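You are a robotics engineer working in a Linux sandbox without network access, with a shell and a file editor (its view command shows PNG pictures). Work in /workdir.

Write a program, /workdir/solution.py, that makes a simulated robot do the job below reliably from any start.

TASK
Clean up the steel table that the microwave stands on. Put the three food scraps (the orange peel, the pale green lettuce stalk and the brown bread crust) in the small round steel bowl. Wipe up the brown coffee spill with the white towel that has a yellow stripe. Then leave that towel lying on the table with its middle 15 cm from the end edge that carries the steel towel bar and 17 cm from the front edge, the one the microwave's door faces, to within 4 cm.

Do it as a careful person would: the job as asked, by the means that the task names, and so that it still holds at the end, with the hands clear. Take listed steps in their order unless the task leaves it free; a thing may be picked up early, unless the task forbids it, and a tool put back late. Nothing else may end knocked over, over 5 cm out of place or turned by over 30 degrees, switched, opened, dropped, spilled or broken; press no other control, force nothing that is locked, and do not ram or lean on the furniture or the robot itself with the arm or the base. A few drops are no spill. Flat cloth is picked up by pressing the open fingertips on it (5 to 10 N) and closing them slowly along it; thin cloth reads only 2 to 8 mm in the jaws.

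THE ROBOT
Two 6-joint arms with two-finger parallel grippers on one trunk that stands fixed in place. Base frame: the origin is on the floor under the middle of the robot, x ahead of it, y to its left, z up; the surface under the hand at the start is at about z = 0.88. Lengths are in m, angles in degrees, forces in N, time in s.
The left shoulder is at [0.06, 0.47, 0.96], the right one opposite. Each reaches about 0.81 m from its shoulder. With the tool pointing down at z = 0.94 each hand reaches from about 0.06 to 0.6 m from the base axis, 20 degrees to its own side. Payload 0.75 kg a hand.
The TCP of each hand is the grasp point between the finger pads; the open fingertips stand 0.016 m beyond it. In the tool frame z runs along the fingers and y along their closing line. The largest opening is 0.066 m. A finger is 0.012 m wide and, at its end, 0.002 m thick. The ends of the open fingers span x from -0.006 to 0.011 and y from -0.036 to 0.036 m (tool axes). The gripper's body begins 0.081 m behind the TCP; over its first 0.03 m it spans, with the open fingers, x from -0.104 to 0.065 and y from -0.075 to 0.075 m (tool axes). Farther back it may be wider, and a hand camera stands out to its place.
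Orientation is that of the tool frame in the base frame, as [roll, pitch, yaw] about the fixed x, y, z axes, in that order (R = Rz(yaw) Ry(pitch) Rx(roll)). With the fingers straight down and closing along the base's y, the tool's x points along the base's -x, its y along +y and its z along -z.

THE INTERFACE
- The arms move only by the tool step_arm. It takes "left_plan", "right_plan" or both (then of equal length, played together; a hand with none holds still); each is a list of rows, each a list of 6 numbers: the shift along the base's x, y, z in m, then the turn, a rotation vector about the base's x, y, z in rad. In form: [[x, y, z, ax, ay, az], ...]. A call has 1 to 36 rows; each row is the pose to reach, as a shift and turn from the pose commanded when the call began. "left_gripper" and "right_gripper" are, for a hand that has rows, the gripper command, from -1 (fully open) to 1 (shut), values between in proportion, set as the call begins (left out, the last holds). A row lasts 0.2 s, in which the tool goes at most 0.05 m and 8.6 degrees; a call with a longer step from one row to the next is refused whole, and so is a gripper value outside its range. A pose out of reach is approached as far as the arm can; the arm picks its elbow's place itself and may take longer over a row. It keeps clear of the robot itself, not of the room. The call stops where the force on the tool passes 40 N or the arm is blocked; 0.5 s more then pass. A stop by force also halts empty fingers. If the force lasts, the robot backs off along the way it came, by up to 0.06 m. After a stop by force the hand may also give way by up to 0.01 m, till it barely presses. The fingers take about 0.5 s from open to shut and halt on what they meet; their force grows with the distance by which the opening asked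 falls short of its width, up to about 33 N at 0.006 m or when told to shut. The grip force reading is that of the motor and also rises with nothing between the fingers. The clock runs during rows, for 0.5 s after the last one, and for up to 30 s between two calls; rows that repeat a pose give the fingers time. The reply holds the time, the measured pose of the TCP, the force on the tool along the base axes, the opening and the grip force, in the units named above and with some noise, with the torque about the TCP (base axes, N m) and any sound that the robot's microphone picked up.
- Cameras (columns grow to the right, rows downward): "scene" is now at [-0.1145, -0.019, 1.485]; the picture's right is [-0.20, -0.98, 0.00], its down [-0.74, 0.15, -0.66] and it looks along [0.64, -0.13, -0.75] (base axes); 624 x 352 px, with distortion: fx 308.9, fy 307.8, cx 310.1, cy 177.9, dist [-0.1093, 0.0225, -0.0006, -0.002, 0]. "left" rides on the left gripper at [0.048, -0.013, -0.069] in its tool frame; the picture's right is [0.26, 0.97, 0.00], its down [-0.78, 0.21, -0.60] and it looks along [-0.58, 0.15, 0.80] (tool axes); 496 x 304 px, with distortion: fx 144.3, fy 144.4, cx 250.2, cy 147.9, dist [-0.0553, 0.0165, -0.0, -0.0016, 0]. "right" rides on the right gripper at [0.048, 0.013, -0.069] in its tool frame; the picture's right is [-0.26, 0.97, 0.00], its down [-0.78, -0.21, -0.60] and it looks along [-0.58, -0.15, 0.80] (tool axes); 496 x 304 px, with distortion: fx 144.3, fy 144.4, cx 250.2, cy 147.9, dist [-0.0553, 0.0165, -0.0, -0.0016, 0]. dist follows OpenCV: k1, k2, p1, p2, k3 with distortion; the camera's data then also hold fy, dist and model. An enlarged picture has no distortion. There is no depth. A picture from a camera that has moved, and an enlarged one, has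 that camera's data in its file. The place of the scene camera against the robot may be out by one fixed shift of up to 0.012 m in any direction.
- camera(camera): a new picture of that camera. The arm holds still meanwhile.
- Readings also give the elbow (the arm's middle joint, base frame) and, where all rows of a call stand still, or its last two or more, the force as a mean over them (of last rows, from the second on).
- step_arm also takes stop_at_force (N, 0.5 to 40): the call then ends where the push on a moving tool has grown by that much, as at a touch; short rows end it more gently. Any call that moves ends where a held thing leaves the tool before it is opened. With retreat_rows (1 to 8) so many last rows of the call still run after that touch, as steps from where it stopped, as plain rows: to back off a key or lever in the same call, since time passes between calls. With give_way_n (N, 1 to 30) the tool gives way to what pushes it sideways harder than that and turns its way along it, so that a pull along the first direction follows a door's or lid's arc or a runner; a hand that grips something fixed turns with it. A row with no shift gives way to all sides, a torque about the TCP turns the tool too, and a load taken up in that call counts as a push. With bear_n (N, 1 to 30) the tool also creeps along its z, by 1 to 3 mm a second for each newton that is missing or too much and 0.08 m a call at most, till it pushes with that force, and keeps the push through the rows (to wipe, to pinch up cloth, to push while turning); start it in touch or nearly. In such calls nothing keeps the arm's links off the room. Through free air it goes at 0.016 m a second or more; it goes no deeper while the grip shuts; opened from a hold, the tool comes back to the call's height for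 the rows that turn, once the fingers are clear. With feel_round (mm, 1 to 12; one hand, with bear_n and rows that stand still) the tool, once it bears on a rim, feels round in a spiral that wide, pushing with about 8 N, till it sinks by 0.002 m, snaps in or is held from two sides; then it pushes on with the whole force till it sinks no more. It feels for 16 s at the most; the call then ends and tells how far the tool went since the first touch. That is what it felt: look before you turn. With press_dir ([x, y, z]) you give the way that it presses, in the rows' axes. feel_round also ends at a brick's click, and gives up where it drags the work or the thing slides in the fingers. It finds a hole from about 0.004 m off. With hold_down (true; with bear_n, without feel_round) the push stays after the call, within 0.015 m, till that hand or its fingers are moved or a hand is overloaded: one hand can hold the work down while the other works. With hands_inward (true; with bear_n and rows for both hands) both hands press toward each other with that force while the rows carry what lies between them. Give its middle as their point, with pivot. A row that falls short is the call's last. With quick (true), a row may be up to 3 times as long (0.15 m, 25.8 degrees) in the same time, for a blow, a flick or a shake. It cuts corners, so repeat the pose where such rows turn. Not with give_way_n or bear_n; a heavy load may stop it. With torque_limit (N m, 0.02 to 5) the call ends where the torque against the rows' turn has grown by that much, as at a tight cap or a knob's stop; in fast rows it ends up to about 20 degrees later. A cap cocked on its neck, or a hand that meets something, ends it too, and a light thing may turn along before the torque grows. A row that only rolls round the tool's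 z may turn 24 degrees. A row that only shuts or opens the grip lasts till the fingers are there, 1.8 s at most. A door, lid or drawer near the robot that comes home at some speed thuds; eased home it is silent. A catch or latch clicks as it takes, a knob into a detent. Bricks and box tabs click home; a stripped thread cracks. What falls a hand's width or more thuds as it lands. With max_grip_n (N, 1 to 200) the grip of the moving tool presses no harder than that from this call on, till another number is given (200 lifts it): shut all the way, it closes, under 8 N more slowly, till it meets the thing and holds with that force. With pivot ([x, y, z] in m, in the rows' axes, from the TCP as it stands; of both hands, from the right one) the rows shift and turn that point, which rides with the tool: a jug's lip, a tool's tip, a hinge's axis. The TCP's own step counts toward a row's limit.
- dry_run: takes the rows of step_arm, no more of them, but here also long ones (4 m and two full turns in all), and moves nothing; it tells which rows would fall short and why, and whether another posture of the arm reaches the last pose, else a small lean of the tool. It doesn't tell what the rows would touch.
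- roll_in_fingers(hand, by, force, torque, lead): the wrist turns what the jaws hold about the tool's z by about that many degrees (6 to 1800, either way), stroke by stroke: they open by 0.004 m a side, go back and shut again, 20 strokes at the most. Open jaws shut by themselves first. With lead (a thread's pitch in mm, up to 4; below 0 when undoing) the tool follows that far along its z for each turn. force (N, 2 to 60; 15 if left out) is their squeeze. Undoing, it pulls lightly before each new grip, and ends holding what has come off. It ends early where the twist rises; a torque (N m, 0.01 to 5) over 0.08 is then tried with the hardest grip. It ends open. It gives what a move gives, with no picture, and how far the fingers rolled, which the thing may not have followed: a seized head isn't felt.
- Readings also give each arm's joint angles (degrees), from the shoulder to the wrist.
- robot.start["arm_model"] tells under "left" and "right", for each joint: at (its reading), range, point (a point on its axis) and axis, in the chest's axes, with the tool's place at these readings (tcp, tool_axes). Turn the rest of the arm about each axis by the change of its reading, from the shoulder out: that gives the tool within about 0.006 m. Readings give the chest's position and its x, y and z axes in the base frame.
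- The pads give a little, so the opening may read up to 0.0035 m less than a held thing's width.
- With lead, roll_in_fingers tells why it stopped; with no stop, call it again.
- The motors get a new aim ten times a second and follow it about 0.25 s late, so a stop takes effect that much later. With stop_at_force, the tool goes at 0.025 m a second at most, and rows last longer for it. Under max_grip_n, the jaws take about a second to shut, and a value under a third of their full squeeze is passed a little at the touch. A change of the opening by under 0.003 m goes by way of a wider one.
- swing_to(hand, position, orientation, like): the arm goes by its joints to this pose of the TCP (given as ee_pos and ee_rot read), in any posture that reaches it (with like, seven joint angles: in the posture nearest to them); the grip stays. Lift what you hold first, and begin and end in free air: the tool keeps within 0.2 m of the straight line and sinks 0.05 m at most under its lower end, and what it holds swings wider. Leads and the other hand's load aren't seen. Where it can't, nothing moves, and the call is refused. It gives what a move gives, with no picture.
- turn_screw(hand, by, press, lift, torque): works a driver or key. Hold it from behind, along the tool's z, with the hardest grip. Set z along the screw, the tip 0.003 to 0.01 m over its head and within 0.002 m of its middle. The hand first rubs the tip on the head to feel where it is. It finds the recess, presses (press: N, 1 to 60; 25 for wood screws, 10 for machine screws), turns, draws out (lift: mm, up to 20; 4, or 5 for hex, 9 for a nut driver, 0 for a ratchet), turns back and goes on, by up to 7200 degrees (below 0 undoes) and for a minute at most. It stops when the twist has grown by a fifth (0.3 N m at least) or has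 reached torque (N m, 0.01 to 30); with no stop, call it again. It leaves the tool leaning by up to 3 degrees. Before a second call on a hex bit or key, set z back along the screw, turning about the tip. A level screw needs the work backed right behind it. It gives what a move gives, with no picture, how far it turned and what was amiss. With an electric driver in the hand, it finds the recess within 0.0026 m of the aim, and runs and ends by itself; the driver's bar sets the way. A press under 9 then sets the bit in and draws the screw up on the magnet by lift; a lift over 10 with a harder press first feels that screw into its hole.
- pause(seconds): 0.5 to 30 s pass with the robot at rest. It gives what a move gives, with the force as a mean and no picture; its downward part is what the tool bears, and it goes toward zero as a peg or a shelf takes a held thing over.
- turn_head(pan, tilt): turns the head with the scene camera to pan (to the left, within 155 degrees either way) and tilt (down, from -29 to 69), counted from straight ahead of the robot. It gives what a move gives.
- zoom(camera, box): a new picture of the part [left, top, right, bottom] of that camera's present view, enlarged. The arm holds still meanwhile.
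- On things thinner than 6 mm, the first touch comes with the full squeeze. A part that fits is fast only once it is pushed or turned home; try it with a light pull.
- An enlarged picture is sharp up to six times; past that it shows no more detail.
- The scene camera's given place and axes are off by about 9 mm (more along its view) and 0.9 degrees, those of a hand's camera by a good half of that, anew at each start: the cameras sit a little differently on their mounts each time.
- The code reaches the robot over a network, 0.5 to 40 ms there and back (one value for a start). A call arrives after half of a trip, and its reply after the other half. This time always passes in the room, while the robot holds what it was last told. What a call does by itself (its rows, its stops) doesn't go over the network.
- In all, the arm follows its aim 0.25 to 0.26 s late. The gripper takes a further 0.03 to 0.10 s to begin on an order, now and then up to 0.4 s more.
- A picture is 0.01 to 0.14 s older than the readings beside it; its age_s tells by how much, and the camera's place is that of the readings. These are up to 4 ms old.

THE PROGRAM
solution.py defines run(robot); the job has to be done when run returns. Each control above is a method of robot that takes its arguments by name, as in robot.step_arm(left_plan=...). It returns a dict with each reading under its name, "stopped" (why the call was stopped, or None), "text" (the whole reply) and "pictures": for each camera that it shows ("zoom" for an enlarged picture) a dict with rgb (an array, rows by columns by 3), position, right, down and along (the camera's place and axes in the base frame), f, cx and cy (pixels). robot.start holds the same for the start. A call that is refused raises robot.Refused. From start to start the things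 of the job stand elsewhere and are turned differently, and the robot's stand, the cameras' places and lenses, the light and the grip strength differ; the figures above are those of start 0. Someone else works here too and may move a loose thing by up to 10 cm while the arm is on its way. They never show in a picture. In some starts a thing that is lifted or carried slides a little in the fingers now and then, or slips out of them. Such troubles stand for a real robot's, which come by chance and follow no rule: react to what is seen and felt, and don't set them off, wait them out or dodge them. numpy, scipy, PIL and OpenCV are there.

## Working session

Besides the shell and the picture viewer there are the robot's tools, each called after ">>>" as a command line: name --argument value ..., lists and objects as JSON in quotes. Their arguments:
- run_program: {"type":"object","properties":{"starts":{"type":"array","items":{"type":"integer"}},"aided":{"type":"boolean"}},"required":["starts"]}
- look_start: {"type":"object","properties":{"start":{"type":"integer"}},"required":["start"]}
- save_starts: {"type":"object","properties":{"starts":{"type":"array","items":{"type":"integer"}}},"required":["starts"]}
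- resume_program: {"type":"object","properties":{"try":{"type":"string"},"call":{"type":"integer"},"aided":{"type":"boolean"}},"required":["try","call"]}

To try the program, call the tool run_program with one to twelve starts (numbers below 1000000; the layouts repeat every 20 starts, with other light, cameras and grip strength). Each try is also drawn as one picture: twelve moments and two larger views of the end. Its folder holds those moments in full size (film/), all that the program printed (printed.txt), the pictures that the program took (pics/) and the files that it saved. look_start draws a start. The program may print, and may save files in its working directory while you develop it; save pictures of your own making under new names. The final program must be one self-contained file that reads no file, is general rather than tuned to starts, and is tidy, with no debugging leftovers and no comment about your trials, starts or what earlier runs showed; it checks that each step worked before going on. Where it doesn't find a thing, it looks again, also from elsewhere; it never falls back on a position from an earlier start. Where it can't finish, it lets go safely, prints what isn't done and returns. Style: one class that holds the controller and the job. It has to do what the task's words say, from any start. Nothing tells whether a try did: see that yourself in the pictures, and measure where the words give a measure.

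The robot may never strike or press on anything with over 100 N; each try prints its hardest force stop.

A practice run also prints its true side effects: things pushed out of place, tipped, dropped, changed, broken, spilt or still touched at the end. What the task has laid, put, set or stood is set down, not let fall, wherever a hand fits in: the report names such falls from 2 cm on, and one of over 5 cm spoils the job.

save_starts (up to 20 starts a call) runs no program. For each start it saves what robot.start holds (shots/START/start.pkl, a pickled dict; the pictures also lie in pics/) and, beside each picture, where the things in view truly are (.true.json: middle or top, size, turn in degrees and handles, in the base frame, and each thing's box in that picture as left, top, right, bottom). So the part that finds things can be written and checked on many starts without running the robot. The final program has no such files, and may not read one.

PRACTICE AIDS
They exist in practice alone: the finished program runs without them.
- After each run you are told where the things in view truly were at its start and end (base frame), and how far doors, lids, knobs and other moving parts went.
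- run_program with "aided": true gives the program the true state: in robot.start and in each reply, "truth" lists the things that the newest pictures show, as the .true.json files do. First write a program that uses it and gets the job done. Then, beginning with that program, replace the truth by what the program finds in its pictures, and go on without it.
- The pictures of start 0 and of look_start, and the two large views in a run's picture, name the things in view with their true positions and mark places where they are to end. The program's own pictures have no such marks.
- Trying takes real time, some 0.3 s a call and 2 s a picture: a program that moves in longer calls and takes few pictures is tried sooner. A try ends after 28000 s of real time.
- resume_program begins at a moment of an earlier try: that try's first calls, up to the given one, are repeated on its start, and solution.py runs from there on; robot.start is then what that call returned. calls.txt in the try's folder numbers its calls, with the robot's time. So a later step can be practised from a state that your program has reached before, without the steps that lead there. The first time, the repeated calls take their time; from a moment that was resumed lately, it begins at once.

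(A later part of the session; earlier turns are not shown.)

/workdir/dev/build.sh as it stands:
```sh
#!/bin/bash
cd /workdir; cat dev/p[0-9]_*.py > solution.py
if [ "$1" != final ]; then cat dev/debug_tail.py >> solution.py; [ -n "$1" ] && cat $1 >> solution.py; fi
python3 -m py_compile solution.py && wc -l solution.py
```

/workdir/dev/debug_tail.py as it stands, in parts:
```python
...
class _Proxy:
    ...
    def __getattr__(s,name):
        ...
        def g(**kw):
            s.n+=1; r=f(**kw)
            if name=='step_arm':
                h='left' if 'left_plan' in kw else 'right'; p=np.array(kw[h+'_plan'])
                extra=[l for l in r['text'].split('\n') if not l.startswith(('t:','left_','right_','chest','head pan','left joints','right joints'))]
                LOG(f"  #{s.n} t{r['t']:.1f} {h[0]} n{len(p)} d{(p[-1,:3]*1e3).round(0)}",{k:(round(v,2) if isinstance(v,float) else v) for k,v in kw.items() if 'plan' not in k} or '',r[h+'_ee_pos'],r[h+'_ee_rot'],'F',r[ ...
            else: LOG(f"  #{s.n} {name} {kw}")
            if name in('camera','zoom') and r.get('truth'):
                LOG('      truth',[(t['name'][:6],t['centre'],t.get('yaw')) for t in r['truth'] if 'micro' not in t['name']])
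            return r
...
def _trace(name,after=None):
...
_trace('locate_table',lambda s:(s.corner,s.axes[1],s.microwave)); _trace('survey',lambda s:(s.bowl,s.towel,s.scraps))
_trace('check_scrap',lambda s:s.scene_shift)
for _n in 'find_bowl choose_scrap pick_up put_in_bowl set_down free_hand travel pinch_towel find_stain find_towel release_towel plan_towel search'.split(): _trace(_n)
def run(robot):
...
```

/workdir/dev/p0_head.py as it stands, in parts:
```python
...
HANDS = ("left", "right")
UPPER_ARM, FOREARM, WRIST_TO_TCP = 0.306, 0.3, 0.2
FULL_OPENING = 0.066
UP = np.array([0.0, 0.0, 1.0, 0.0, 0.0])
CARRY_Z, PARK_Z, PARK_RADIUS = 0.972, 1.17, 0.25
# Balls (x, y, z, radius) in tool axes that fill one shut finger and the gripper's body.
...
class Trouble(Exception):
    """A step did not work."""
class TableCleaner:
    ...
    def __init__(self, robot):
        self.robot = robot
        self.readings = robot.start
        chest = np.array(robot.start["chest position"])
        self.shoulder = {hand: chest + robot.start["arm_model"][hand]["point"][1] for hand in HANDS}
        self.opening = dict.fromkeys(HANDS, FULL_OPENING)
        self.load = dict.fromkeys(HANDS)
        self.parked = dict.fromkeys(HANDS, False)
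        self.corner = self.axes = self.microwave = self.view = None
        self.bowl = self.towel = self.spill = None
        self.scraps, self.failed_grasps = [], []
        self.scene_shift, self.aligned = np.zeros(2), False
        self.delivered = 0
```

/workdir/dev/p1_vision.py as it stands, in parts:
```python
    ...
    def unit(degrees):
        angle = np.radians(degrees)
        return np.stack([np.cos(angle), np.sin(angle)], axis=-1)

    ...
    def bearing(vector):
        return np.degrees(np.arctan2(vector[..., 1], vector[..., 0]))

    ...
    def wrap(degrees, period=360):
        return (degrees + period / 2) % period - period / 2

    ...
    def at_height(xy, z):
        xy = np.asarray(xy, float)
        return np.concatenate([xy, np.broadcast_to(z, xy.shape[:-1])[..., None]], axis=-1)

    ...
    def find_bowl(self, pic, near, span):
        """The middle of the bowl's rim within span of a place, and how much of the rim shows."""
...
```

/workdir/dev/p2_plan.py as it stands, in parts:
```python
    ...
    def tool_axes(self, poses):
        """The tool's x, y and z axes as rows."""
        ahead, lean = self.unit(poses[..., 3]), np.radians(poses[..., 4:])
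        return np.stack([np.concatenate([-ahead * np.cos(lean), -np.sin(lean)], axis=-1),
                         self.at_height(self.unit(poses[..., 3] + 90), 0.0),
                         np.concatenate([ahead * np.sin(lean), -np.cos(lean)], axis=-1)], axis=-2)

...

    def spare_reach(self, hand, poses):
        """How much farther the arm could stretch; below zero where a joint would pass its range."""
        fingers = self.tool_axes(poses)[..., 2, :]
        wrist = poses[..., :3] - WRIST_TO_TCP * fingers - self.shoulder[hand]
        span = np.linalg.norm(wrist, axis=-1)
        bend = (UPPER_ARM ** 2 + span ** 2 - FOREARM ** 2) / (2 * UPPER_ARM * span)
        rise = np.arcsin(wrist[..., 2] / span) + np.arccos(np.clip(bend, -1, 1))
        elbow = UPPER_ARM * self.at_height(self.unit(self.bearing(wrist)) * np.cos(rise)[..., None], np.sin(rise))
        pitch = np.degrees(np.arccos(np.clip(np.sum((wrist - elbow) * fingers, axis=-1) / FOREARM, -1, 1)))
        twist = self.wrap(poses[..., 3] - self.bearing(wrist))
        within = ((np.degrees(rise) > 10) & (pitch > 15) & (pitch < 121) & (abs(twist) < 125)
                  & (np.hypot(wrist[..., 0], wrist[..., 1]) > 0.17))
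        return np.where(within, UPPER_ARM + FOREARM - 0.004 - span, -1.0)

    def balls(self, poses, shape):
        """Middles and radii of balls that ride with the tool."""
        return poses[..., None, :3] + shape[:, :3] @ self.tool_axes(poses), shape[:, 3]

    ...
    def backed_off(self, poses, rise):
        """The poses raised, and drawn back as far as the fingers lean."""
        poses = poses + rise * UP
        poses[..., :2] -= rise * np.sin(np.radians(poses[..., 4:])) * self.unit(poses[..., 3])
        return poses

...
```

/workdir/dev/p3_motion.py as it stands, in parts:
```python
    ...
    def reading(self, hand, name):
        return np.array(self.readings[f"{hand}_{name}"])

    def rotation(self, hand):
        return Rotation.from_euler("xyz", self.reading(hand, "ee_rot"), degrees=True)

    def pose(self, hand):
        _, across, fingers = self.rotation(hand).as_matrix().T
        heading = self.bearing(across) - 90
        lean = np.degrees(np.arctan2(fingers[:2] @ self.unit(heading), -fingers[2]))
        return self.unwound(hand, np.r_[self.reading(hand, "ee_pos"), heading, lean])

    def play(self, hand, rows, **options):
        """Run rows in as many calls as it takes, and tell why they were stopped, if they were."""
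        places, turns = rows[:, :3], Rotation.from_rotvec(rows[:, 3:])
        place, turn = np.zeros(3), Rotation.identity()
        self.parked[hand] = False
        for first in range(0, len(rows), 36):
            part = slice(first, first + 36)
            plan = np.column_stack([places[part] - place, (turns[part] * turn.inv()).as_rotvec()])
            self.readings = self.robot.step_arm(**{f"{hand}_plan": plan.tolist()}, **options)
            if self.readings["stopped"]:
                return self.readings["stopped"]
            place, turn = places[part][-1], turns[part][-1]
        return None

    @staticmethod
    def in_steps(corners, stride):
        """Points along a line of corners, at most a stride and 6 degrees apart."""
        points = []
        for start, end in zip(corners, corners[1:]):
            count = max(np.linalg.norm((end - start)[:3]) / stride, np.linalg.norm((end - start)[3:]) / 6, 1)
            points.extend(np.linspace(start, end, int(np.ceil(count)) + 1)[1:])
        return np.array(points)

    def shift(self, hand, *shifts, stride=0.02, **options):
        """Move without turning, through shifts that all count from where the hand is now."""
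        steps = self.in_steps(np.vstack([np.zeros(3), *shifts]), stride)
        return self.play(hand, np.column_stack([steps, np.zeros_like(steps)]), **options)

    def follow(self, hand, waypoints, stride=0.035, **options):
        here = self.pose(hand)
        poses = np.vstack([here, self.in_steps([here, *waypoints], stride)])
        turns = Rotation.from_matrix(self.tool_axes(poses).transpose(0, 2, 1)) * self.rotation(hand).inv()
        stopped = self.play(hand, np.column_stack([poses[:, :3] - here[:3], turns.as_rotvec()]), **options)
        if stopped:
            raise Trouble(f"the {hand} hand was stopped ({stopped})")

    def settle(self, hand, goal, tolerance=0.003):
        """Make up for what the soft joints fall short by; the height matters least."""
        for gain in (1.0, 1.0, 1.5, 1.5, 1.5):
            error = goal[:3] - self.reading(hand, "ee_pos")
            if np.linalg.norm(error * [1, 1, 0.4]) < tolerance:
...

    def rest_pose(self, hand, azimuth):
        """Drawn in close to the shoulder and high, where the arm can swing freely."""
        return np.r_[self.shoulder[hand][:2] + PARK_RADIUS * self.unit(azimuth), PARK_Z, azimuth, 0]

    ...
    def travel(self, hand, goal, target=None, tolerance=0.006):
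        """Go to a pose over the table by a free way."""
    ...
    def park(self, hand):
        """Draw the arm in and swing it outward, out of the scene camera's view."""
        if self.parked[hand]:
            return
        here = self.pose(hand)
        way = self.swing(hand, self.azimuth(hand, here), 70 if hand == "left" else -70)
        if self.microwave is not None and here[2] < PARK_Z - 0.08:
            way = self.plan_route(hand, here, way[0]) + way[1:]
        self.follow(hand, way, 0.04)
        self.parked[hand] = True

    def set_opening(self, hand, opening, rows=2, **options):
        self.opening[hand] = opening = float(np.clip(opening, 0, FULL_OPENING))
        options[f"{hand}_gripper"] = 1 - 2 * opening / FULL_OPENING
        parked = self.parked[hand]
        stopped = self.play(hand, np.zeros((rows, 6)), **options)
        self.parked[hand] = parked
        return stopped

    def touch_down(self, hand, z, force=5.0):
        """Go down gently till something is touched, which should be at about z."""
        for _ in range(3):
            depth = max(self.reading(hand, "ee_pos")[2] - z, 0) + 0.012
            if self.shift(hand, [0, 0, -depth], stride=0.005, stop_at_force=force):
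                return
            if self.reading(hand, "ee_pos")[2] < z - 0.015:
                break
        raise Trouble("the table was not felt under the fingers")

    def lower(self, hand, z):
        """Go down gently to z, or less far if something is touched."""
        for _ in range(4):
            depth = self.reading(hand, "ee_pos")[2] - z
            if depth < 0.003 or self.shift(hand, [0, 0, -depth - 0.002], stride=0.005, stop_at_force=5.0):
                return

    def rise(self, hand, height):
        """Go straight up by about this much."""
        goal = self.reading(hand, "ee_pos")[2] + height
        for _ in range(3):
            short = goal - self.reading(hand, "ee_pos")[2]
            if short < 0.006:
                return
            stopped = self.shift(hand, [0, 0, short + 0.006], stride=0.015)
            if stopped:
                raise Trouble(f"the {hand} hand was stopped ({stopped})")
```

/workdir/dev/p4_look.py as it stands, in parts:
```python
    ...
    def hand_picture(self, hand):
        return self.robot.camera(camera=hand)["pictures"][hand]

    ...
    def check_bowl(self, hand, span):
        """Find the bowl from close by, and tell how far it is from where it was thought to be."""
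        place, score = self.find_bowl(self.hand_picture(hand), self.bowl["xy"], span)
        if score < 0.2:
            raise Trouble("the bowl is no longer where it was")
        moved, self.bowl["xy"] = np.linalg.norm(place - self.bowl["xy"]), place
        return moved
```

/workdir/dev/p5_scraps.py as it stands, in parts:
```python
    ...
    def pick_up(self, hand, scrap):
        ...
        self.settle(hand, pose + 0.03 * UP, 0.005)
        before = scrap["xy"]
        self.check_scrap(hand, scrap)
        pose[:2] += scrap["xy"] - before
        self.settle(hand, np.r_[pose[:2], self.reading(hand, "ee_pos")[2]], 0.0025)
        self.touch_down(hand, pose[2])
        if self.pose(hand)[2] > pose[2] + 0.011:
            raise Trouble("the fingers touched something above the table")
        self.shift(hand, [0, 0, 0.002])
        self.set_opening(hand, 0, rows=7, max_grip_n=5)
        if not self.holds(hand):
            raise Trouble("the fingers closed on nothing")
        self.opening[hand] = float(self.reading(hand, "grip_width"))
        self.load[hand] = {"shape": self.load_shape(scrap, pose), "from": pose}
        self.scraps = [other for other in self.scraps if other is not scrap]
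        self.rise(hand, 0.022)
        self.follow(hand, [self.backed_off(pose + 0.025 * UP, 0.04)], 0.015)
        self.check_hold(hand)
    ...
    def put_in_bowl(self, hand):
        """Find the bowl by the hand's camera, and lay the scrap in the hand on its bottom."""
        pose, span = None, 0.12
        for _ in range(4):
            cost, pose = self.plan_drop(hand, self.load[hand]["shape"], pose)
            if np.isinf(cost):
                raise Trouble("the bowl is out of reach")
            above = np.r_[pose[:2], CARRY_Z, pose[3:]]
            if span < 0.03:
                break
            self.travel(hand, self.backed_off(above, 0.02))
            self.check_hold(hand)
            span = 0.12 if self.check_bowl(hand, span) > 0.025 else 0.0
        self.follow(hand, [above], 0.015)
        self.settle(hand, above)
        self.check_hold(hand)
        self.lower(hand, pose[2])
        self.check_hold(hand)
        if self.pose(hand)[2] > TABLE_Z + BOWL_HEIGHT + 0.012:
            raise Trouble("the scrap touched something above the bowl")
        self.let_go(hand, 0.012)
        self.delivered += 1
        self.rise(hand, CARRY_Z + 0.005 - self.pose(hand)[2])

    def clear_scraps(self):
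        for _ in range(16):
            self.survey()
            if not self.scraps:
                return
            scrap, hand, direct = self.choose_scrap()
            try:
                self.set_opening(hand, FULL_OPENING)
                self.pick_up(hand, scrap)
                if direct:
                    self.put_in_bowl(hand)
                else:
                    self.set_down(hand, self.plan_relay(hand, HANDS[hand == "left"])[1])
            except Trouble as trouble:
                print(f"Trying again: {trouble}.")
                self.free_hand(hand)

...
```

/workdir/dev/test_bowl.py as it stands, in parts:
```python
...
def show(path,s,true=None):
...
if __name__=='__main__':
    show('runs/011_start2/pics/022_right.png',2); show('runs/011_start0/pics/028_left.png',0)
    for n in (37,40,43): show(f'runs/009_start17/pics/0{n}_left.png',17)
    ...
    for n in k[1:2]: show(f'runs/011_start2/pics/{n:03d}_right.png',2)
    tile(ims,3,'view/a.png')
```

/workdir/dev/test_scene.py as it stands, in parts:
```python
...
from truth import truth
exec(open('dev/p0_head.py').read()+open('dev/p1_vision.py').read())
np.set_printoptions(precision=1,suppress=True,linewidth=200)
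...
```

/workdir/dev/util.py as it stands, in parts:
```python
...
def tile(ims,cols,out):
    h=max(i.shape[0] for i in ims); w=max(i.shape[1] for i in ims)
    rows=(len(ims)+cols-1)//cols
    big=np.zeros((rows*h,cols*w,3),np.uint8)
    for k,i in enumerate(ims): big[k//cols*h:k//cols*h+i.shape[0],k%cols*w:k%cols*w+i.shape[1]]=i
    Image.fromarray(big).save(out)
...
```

View /workdir/view/a.png

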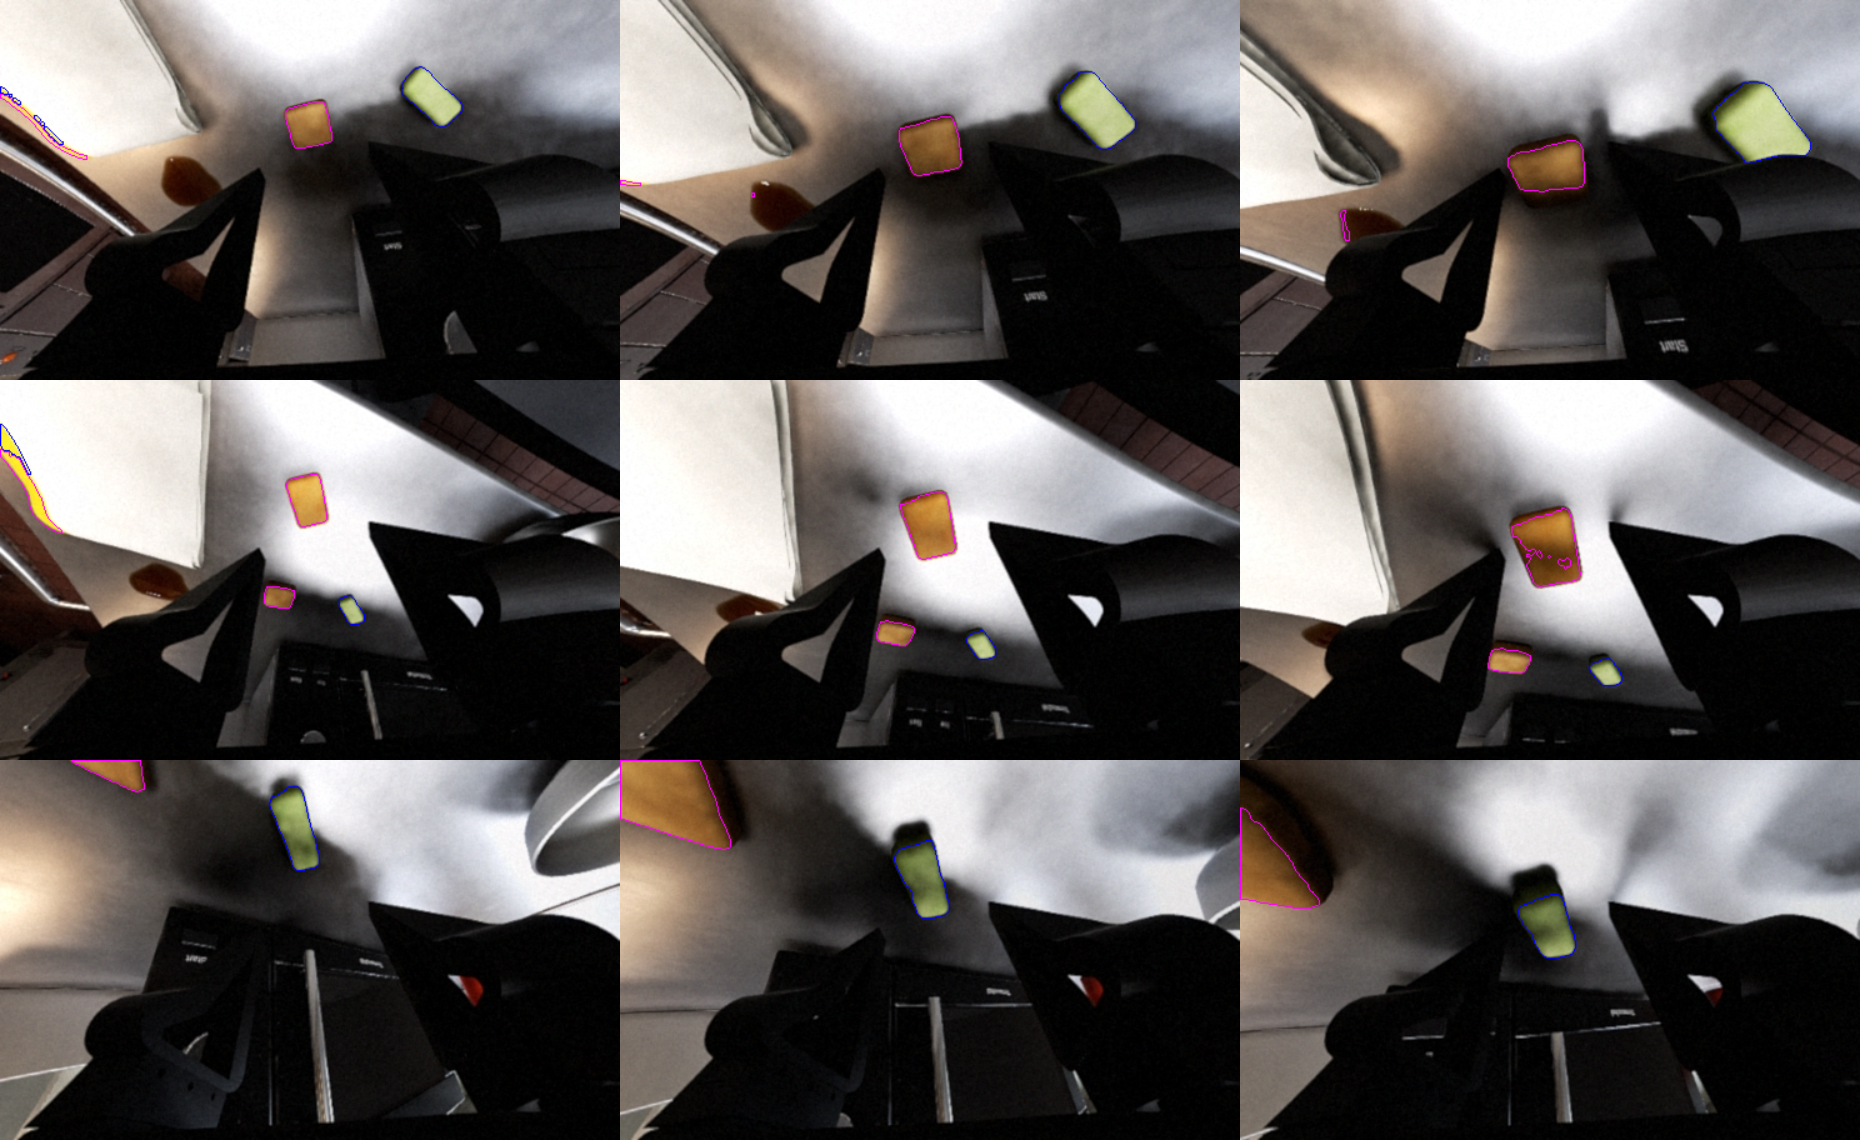

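```bash
cd /workdir; ls runs/011_start2/pics/*.png | xargs -n1 basename | tr '\n' ' '; echo; ls runs/011_start0/pics/*.png | xargs -n1 basename | tr '\n' ' '; echo; sed -n 18,26p runs/011_start2/calls.txt | cut -c1-200; ls runs/011_start2; df -h /workdir | tail -1
```

```text
000_left.png 000_right.png 000_scene.png 005_scene.png 007_scene.png 008_zoom.png 009_zoom.png 010_zoom.png 011_zoom.png 015_right.png 017_right.png 026_right.png 041_zoom.png 042_zoom.png 043_zoom.png 047_right.png 049_right.png 053_zoom.png 054_zoom.png 055_zoom.png 059_right.png 062_right.png 068_zoom.png 069_zoom.png 070_zoom.png 074_right.png 076_right.png 084_right.png 098_zoom.png 099_zoom.png 100_zoom.png 104_right.png 106_right.png 114_right.png 127_zoom.png 128_zoom.png 129_zoom.png 133_right.png 135_right.png 143_right.png 154_zoom.png 155_zoom.png 156_zoom.png 160_right.png 162_right.png 170_right.png 182_zoom.png 183_zoom.png 184_zoom.png 188_right.png 190_right.png 198_right.png 210_zoom.png 211_zoom.png 212_zoom.png 216_right.png 218_right.png 225_right.png 237_zoom.png 238_zoom.png 239_zoom.png 243_right.png 245_right.png 252_right.png 264_zoom.png 265_zoom.png 266_zoom.png 270_right.png 272_right.png 279_right.png 291_zoom.png 292_zoom.png 293_zoom.png 296_right.png 299_right.png 306_right.png 318_zoom.png 319_zoom.png 320_zoom.png 323_right.png 325_right.png 333_right.png 344_zoom.png 345_zoom.png 346_zoom.png 350_right.png 352_right.png 359_right.png 371_zoom.png 372_zoom.png 373_zoom.png 376_right.png 378_right.png 386_right.png 397_zoom.png 398_zoom.png 399_zoom.png 403_right.png 405_right.png 412_right.png 
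000_left.png 000_right.png 000_scene.png 006_scene.png 008_scene.png 009_zoom.png 010_zoom.png 011_zoom.png 012_zoom.png 018_left.png 020_left.png 022_left.png 034_left.png 051_zoom.png 052_zoom.png 053_zoom.png 057_right.png 059_right.png 064_zoom.png 065_zoom.png 066_zoom.png 072_right.png 074_right.png 079_zoom.png 080_zoom.png 081_zoom.png 086_right.png 088_right.png 092_zoom.png 093_zoom.png 094_zoom.png 100_right.png 102_right.png 107_zoom.png 108_zoom.png 109_zoom.png 114_right.png 116_right.png 121_zoom.png 122_zoom.png 123_zoom.png 128_right.png 130_right.png 134_zoom.png 135_zoom.png 136_zoom.png 142_right.png 144_right.png 153_right.png 168_zoom.png 169_zoom.png 170_zoom.png 174_right.png 176_right.png 181_zoom.png 182_zoom.png 183_zoom.png 187_right.png 189_right.png 193_zoom.png 194_zoom.png 195_zoom.png 201_right.png 203_right.png 207_zoom.png 208_zoom.png 209_zoom.png 214_right.png 216_right.png 220_zoom.png 221_zoom.png 222_zoom.png 228_right.png 230_right.png 235_zoom.png 236_zoom.png 237_zoom.png 242_right.png 244_right.png 248_zoom.png 249_zoom.png 250_zoom.png 255_right.png 257_right.png 261_zoom.png 262_zoom.png 263_zoom.png 268_right.png 270_right.png 
18 32.9 s step_arm
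19 33.8 s step_arm
20 35.1 s step_arm
21 38.6 s step_arm
22 38.6 s camera
23 40.2 s step_arm
24 41.4 s step_arm
25 44.6 s step_arm
26 45.9 s step_arm
calls.txt
film
film.png
log.txt
pics
printed.txt
solution.py
/dev/vda        252G  1.7G   80G   3% /
```

```bash
cd /workdir; python3 - <<'E'
s=open('dev/test_bowl.py').read()
a=s.index("    show('runs/011_start2/pics/022"); b=s.index("    tile(ims")
s=s[:a]+"    show('runs/011_start2/pics/026_right.png',2); show('runs/011_start0/pics/034_left.png',0); show('runs/011_start2/pics/084_right.png',2)\n    for n in (37,40,43): show(f'runs/009_start17/pics/0{n}_left.png',17)\n"+s[b:]
open('dev/test_bowl.py','w').write(s)
s=open('dev/debug_tail.py').read()
s=s.replace("            if name in('camera','zoom') and r.get('truth'):","""            if name in('camera','zoom'):
                import json as _j
                for k,p in r['pictures'].items():
                    cv2.imwrite(f'c{s.n:03d}_{k}.png',p['rgb'][...,::-1]); _j.dump({a:(b.tolist() if isinstance(b,np.ndarray) else b) for a,b in p.items() if a!='rgb'},open(f'c{s.n:03d}_{k}.json','w'))
            if name in('camera','zoom') and r.get('truth'):""")
s=s.replace("' '.join(extra)[:160])","' '.join(x for x in extra if not x.startswith('stopped'))[:160])").replace("'STOP '+str(r['stopped'])","'STOP '+str(r['stopped'])[:75]")
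open('dev/debug_tail.py','w').write(s)
E
python3 dev/test_bowl.py
```

```text
runs/011_start2/pics/026_right.png [ 0.254 -0.021  1.056] -15:0.27(20,-6) -10:0.30(0,14) -5:0.29(0,16) 0:0.32(4,8) 5:0.38(6,4) 10:0.48(6,4) 15:0.46(8,6)
runs/011_start0/pics/034_left.png [0.61  0.185 1.013] -15:0.37(114,-30) -10:0.41(-12,12) -5:0.56(2,4) 0:0.57(14,4) 5:0.54(20,10) 10:0.45(20,12) 15:0.36(22,12)
runs/011_start2/pics/084_right.png [ 0.255 -0.021  1.058] -15:0.28(2,14) -10:0.27(0,16) -5:0.27(0,16) 0:0.31(4,6) 5:0.37(6,4) 10:0.47(6,4) 15:0.46(8,6)
runs/009_start17/pics/037_left.png [0.603 0.151 1.008] -15:0.25(76,-46) -10:0.28(44,80) -5:0.32(-8,-6) 0:0.65(2,-4) 5:0.62(12,-6) 10:0.54(18,0) 15:0.59(24,0)
runs/009_start17/pics/040_left.png [0.606 0.148 0.99 ] -15:0.34(98,-64) -10:0.24(74,-48) -5:0.32(0,-8) 0:0.64(2,-4) 5:0.48(14,-4) 10:0.39(8,-18) 15:0.46(22,2)
runs/009_start17/pics/043_left.png [0.612 0.144 0.962] -15:0.27(4,-40) -10:0.32(72,-50) -5:0.27(60,-42) 0:0.51(2,-4) 5:0.33(26,-20) 10:0.43(52,-28) 15:0.41(78,-50)
```

View /workdir/view/a.png

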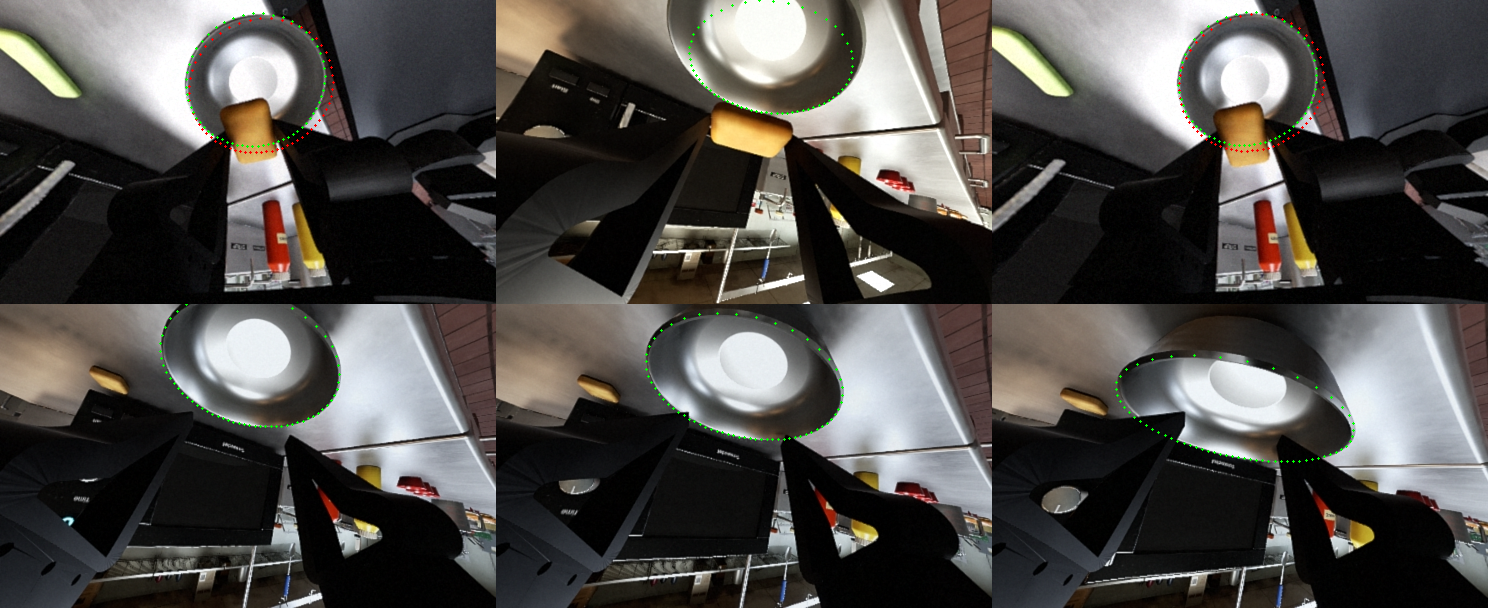

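```bash
cd /workdir; python3 - <<'E'
s=open('dev/p2_plan.py').read()
a=s.index('    def spare_reach'); b=s.index('    def balls')
s=s[:a]+'''    def posture(self, hand, poses):
        """The wrist's place from the shoulder, and the slopes of upper arm and forearm in rad."""
        wrist = poses[..., :3] - WRIST_TO_TCP * self.tool_axes(poses)[..., 2, :] - self.shoulder[hand]
        span = np.linalg.norm(wrist, axis=-1)
        slope = np.arcsin(wrist[..., 2] / span)
        upper, fore = (np.arccos(np.clip((near ** 2 + span ** 2 - far ** 2) / (2 * near * span), -1, 1))
                       for near, far in ((UPPER_ARM, FOREARM), (FOREARM, UPPER_ARM)))
        return wrist, slope + upper, slope - fore

    def spare_reach(self, hand, poses):
        """How much farther the arm could stretch; below zero where a joint would pass its range."""
        wrist, upper, fore = self.posture(hand, poses)
        forearm = self.at_height(self.unit(self.bearing(wrist)) * np.cos(fore)[..., None], np.sin(fore))
        pitch = np.degrees(np.arccos(np.clip(np.sum(forearm * self.tool_axes(poses)[..., 2, :], axis=-1), -1, 1)))
        twist = self.wrap(poses[..., 3] - self.bearing(wrist))
        within = ((np.degrees(upper) > 10) & (pitch > 15) & (pitch < 121) & (abs(twist) < 125)
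                  & (np.hypot(wrist[..., 0], wrist[..., 1]) > 0.17))
        return np.where(within, UPPER_ARM + FOREARM - 0.004 - np.linalg.norm(wrist, axis=-1), -1.0)

'''+s[b:]
open('dev/p2_plan.py','w').write(s)

s=open('dev/p0_head.py').read()
s=s.replace("        self.parked = dict.fromkeys(HANDS, False)\n","        self.parked = dict.fromkeys(HANDS, False)\n        self.lead = dict.fromkeys(HANDS, 0.0)\n        self.trend = {hand: np.zeros(2) for hand in HANDS}\n")
s=s.replace("CARRY_Z, PARK_Z, PARK_RADIUS = 0.972,","CARRY_Z, PARK_Z, PARK_RADIUS = 0.975,")
open('dev/p0_head.py','w').write(s)

s=open('dev/p3_motion.py').read()
a=s.index('    def play'); b=s.index('    def rest_pose')
s=s[:a]+'''    def play(self, hand, rows, **options):
        """Run rows in as many calls as it takes, and tell why they were stopped, if they were."""
        places, turns = rows[:, :3], Rotation.from_rotvec(rows[:, 3:])
        place, turn = np.zeros(3), Rotation.identity()
        for first in range(0, len(rows), 36):
            part = slice(first, first + 36)
            plan = np.column_stack([places[part] - place, (turns[part] * turn.inv()).as_rotvec()])
            self.readings = self.robot.step_arm(**{f"{hand}_plan": plan.tolist()}, **options)
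            if self.readings["stopped"] or "bear_n" in options:
                self.lead[hand], self.trend[hand] = 0.0, np.zeros(2)
            if self.readings["stopped"]:
                return self.readings["stopped"]
            place, turn = places[part][-1], turns[part][-1]
        return None

    @staticmethod
    def in_steps(corners, stride):
        """Points along a line of corners, at most a stride and 6 degrees apart."""
        points = [corners[0]]
        for start, end in zip(corners, corners[1:]):
            count = max(np.linalg.norm((end - start)[:3]) / stride, np.linalg.norm((end - start)[3:]) / 6, 1)
            points.extend(np.linspace(start, end, int(np.ceil(count)) + 1)[1:])
        return np.array(points)

    def rows_for(self, hand, poses):
        """Rows through the poses, led in height by what sag and friction in shoulder and elbow will cost."""
        _, upper, fore = self.posture(hand, poses)
        moves = np.degrees(np.diff([upper, fore - upper])).T
        radii = np.linalg.norm(poses[1:, :2] - self.shoulder[hand][:2], axis=1)
        before, leads = self.lead[hand], []
        for move, radius in zip(moves, radii):
            self.trend[hand] = np.clip(self.trend[hand] + move / 0.7, -1, 1)
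            wanted = 0.05 * radius - 0.02 + self.trend[hand] @ [0.018 * radius, 0.003]
            limit = 0.012 if leads else 0.035
            self.lead[hand] += np.clip(wanted - self.lead[hand], -limit, limit)
            leads.append(self.lead[hand] - before)
        shifts = poses[:, :3] - poses[0, :3] + np.outer(leads[:1] + leads, UP[:3])
        return np.column_stack([shifts, np.zeros_like(shifts)])

    def follow(self, hand, waypoints, stride=0.035):
        self.parked[hand] = False
        poses = self.in_steps([self.pose(hand), *waypoints], stride)
        rows = self.rows_for(hand, poses)
        turns = Rotation.from_matrix(self.tool_axes(poses).transpose(0, 2, 1)) * self.rotation(hand).inv()
        rows[:, 3:] = turns.as_rotvec()
        stopped = self.play(hand, rows)
        if stopped:
            raise Trouble(f"the {hand} hand was stopped ({stopped})")

    def shift(self, hand, by, stride=0.015, **options):
        """Move without turning."""
        here = self.pose(hand)
        rows = self.rows_for(hand, self.in_steps([here, here + np.r_[by, 0, 0]], stride))
        stopped = self.play(hand, rows, **options)
        if stopped and "stop_at_force" not in options:
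            raise Trouble(f"the {hand} hand was stopped ({stopped})")
        return stopped

    def settle(self, hand, goal, tolerance=0.003):
        """Make up for what the soft joints fall short by; the height matters least."""
        for _ in range(4):
            error = goal[:3] - self.reading(hand, "ee_pos")
            if np.linalg.norm(error * [1, 1, 0.4]) < tolerance:
                return
            self.shift(hand, error * min(1, 0.03 / np.linalg.norm(error)))
        if np.linalg.norm(goal[:3] - self.reading(hand, "ee_pos")) > 0.02:
            raise Trouble(f"the {hand} hand does not get to its place")

'''+s[b:]
s=s.replace("        self.follow(hand, way, 0.04)\n","        self.follow(hand, way)\n")
a=s.index('    def set_opening')
s=s[:a]+'''    def set_opening(self, hand, opening, rows=2, **options):
        self.opening[hand] = opening = float(np.clip(opening, 0, FULL_OPENING))
        options[f"{hand}_gripper"] = 1 - 2 * opening / FULL_OPENING
        return self.play(hand, np.zeros((rows, 6)), **options)

    def touch_down(self, hand, z):
        """Go down till the fingers bear lightly on something, which should be at about z."""
        if self.pose(hand)[2] > z + 0.024:
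            self.shift(hand, [0, 0, z + 0.018 - self.pose(hand)[2]], 0.008)
        for _ in range(3):
            before = self.pose(hand)[2]
            rows = int(np.clip(before - z + 0.008, 0.012, 0.06) / 0.003)
            stopped = self.play(hand, np.zeros((rows, 6)), bear_n=2, press_dir=[0, 0, -1])
            if stopped:
                raise Trouble(f"the {hand} hand was stopped ({stopped})")
            if self.pose(hand)[2] < z - 0.015:
                break
            if before - self.pose(hand)[2] < 0.003 or self.pose(hand)[2] < z - 0.002:
                return
        raise Trouble("the table was not felt under the fingers")

    def lower(self, hand, z):
        """Go down gently to z, or less far if something is touched; friction alone stops a move as it begins."""
        self.shift(hand, [0, 0, -0.014], 0.007)
        for force in (7, 9, 11):
            before = self.pose(hand)[2]
            if before < z + 0.003:
                return
            touched = self.shift(hand, [0, 0, z - before], 0.005, stop_at_force=force)
            if touched and before - self.pose(hand)[2] > 0.007:
                return

    def rise(self, hand, height):
        """Go straight up by about this much."""
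        goal = self.pose(hand)[2] + height
        for _ in range(3):
            short = goal - self.pose(hand)[2]
            if short < 0.006:
                return
            self.shift(hand, [0, 0, short + 0.003])
'''
open('dev/p3_motion.py','w').write(s)

s=open('dev/p4_look.py').read()
s=s.replace('''        place, score = self.find_bowl(self.hand_picture(hand), self.bowl["xy"], span)
        if score < 0.2:''','''        pic = self.hand_picture(hand)
        place, score = max((self.find_bowl(dict(pic, position=pic["position"] + rise * UP[:3]), self.bowl["xy"], span)
                            for rise in np.linspace(-0.018, 0.018, 13)), key=lambda fit: fit[1])
        if score < 0.3:''')
open('dev/p4_look.py','w').write(s)

s=open('dev/p5_scraps.py').read()
s=s.replace("        self.shift(hand, [0, 0, 0.002])\n","")
s=s.replace("self.travel(hand, self.backed_off(above, 0.02))","""back = 0.02 + 0.055 * np.sin(np.radians(pose[4]))
            self.travel(hand, above + np.r_[-back * self.unit(pose[3]), 0.012, 0, 0])""")
s=s.replace("for _ in range(16):","for _ in range(8):")
open('dev/p5_scraps.py','w').write(s)
s=open('dev/debug_tail.py').read()
s=s.replace("'find_bowl choose_scrap","'choose_scrap").replace("_trace('check_scrap',","_trace('check_bowl',lambda s:s.bowl); _trace('check_scrap',")
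open('dev/debug_tail.py','w').write(s)
E
dev/build.sh
```

```text
1018 solution.py
```

>>> run_program --starts '[2,0]' --aided true

```text
start 2: the program ran to its end; ended at 260 s after 137 calls; force stops 0; side effects: none; picture: runs/013_start2/film.png
truly, at the start (base frame, m): orange peel middle [0.319, -0.229, 0.887], turned 33.0 degrees; soup bowl middle [0.287, 0.044, 0.906], turned 95.0 degrees; lettuce stalk middle [0.451, -0.113, 0.888], turned 46.0 degrees; bread crust middle [0.454, -0.224, 0.889], turned -178.0 degrees; yellow-striped bar towel middle [0.348, -0.397, 0.884], its own corners [[0.26, -0.323, 0.881], [0.259, -0.33, 0.883], [0.265, -0.33, 0.884], [0.27, -0.326, 0.885]], 26% lying open; oil bottle lid middle [0.43, 0.53, 1.083], turned -90.0 degrees; hot sauce bottle lid middle [0.5, 0.43, 1.083], turned -90.0 degrees; oil bottle middle [0.43, 0.53, 0.984], turned -90.0 degrees; hot sauce bottle middle [0.5, 0.43, 0.984], turned -90.0 degrees; dip cup middle [0.37, 0.7, 0.898], turned -90.0 degrees; microwave time dial middle [0.563, -0.139, 1.037], turned to 0.0 degrees (shut 0.0, open 330.0); microwave start button middle [0.572, -0.161, 0.929], slid to -0.0 (shut 0.0, open 0.002); dip cup middle [0.37, 0.8, 0.898], turned -90.0 degrees; microwave stop button middle [0.572, -0.117, 0.929], slid to -0.0 (shut 0.0, open 0.002)
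truly, at the end (base frame, m): orange peel middle [0.319, -0.229, 0.887], turned 33.0 degrees; soup bowl middle [0.287, 0.045, 0.906], turned 97.0 degrees; lettuce stalk middle [0.283, 0.046, 0.895], turned 97.0 degrees; bread crust middle [0.454, -0.224, 0.889], turned -178.0 degrees; yellow-striped bar towel middle [0.348, -0.397, 0.884], its own corners [[0.26, -0.323, 0.881], [0.259, -0.33, 0.883], [0.265, -0.33, 0.884], [0.27, -0.326, 0.885]], 26% lying open; microwave start button middle [0.572, -0.161, 0.929], slid to -0.0 (shut 0.0, open 0.002); microwave stop button middle [0.572, -0.117, 0.929], slid to -0.0 (shut 0.0, open 0.002); microwave time dial middle [0.563, -0.139, 1.037], turned to 0.0 degrees (shut 0.0, open 330.0); oil bottle lid middle [0.43, 0.53, 1.083], turned -90.0 degrees; dip cup middle [0.37, 0.7, 0.898], turned -90.0 degrees; dip cup middle [0.37, 0.8, 0.898], turned -90.0 degrees; microwave door middle [0.588, 0.106, 1.031], turned to 0.0 degrees (shut 0.0, open 100.0); oil bottle middle [0.43, 0.53, 0.984], turned -90.0 degrees; dip cup middle [0.37, 0.9, 0.898], turned -90.0 degrees; microwave turntable middle [0.769, 0.097, 0.928], turned to 0.0 degrees (shut 0.0, open 90.0)
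truly, parts that move: microwave time dial turns from 0 (shut) to 330 (open) degrees: 0 at the start, 0 to 0 on the way, 0 at the end; microwave start button slides from 0 (shut) to 2 (open) mm: -0 at the start, -0 to -0 on the way, -0 at the end; microwave stop button slides from 0 (shut) to 2 (open) mm: -0 at the start, -0 to -0 on the way, -0 at the end; microwave door turns from 0 (shut) to 100 (open) degrees: 0 at the start, 0 to 0 on the way, 0 at the end; microwave turntable turns from 0 (shut) to 90 (open) degrees: 0 at the start, 0 to 0 on the way, 0 at the end
Trying again: the table was not felt under the fingers.
Trying again: the table was not felt under the fingers.
Trying again: the table was not felt under the fingers.
Trying again: the table was not felt under the fingers.
Trying again: the table was not felt under the fingers.
Trying again: the table was not felt under the fingers.
Trying again: the table was not felt under the fingers.
real 450 sim 259.6 calls 137

start 0: the program ran to its end; ended at 263 s after 152 calls; force stops 2, the hardest at 40 N; side effects: scrap is still touched; picture: runs/013_start0/film.png
truly, at the start (base frame, m): orange peel middle [0.47, -0.028, 0.887], turned 31.0 degrees; soup bowl middle [0.718, 0.151, 0.906], turned 8.0 degrees; lettuce stalk middle [0.639, -0.181, 0.888], turned -2.0 degrees; bread crust middle [0.602, -0.088, 0.889], turned -134.0 degrees; yellow-striped bar towel middle [0.425, -0.208, 0.884], its own corners [[0.415, -0.094, 0.881], [0.409, -0.098, 0.883], [0.414, -0.102, 0.884], [0.42, -0.104, 0.885]], 26% lying open; microwave time dial middle [0.76, -0.177, 1.037], turned to 0.0 degrees (shut 0.0, open 330.0); microwave start button middle [0.75, -0.199, 0.929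], slid to -0.0 (shut 0.0, open 0.002)
truly, at the end (base frame, m): orange peel middle [0.714, 0.179, 0.9], turned 78.0 degrees; soup bowl middle [0.729, 0.163, 0.906], turned 17.0 degrees; lettuce stalk middle [0.639, -0.181, 0.888], turned -2.0 degrees; bread crust middle [0.698, 0.146, 0.96], turned -22.0 degrees; yellow-striped bar towel middle [0.425, -0.208, 0.884], its own corners [[0.415, -0.094, 0.881], [0.409, -0.098, 0.883], [0.414, -0.102, 0.884], [0.42, -0.104, 0.885]], 26% lying open; microwave table top [0.833, -0.182, 0.88], turned -135.0 degrees; microwave door middle [0.951, -0.022, 1.031], turned to 0.0 degrees (shut 0.0, open 100.0); microwave stop button middle [0.782, -0.168, 0.929], slid to -0.0 (shut 0.0, open 0.002); microwave time dial middle [0.76, -0.177, 1.037], turned to 0.0 degrees (shut 0.0, open 330.0); microwave start button middle [0.75, -0.199, 0.929], slid to -0.0 (shut 0.0, open 0.002); hot sauce bottle middle [1.117, 0.269, 0.984], turned -135.0 degrees; hot sauce bottle lid middle [1.117, 0.269, 1.083], turned -135.0 degrees
truly, parts that move: microwave time dial turns from 0 (shut) to 330 (open) degrees: 0 at the start, 0 to 0 on the way, 0 at the end; microwave start button slides from 0 (shut) to 2 (open) mm: -0 at the start, -0 to -0 on the way, -0 at the end; microwave stop button slides from 0 (shut) to 2 (open) mm: -0 at the start, -0 to -0 on the way, -0 at the end; microwave door turns from 0 (shut) to 100 (open) degrees: 0 at the start, 0 to 0 on the way, 0 at the end
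Trying again: the bowl is out of reach.
Trying again: the bowl is out of reach.
Trying again: the left hand was stopped (stopped in row 2 (left hand): the force on the tool passed its limit at 40 N (the readings are from after the stop); the commanded pose is now the measured one).
Not done: the left hand was stopped (stopped in row 3 (left hand): the force on the tool passed its limit at 40 N (the readings are from after the stop); the commanded pose is now the measured one)
real 479 sim 263.5 calls 152
```

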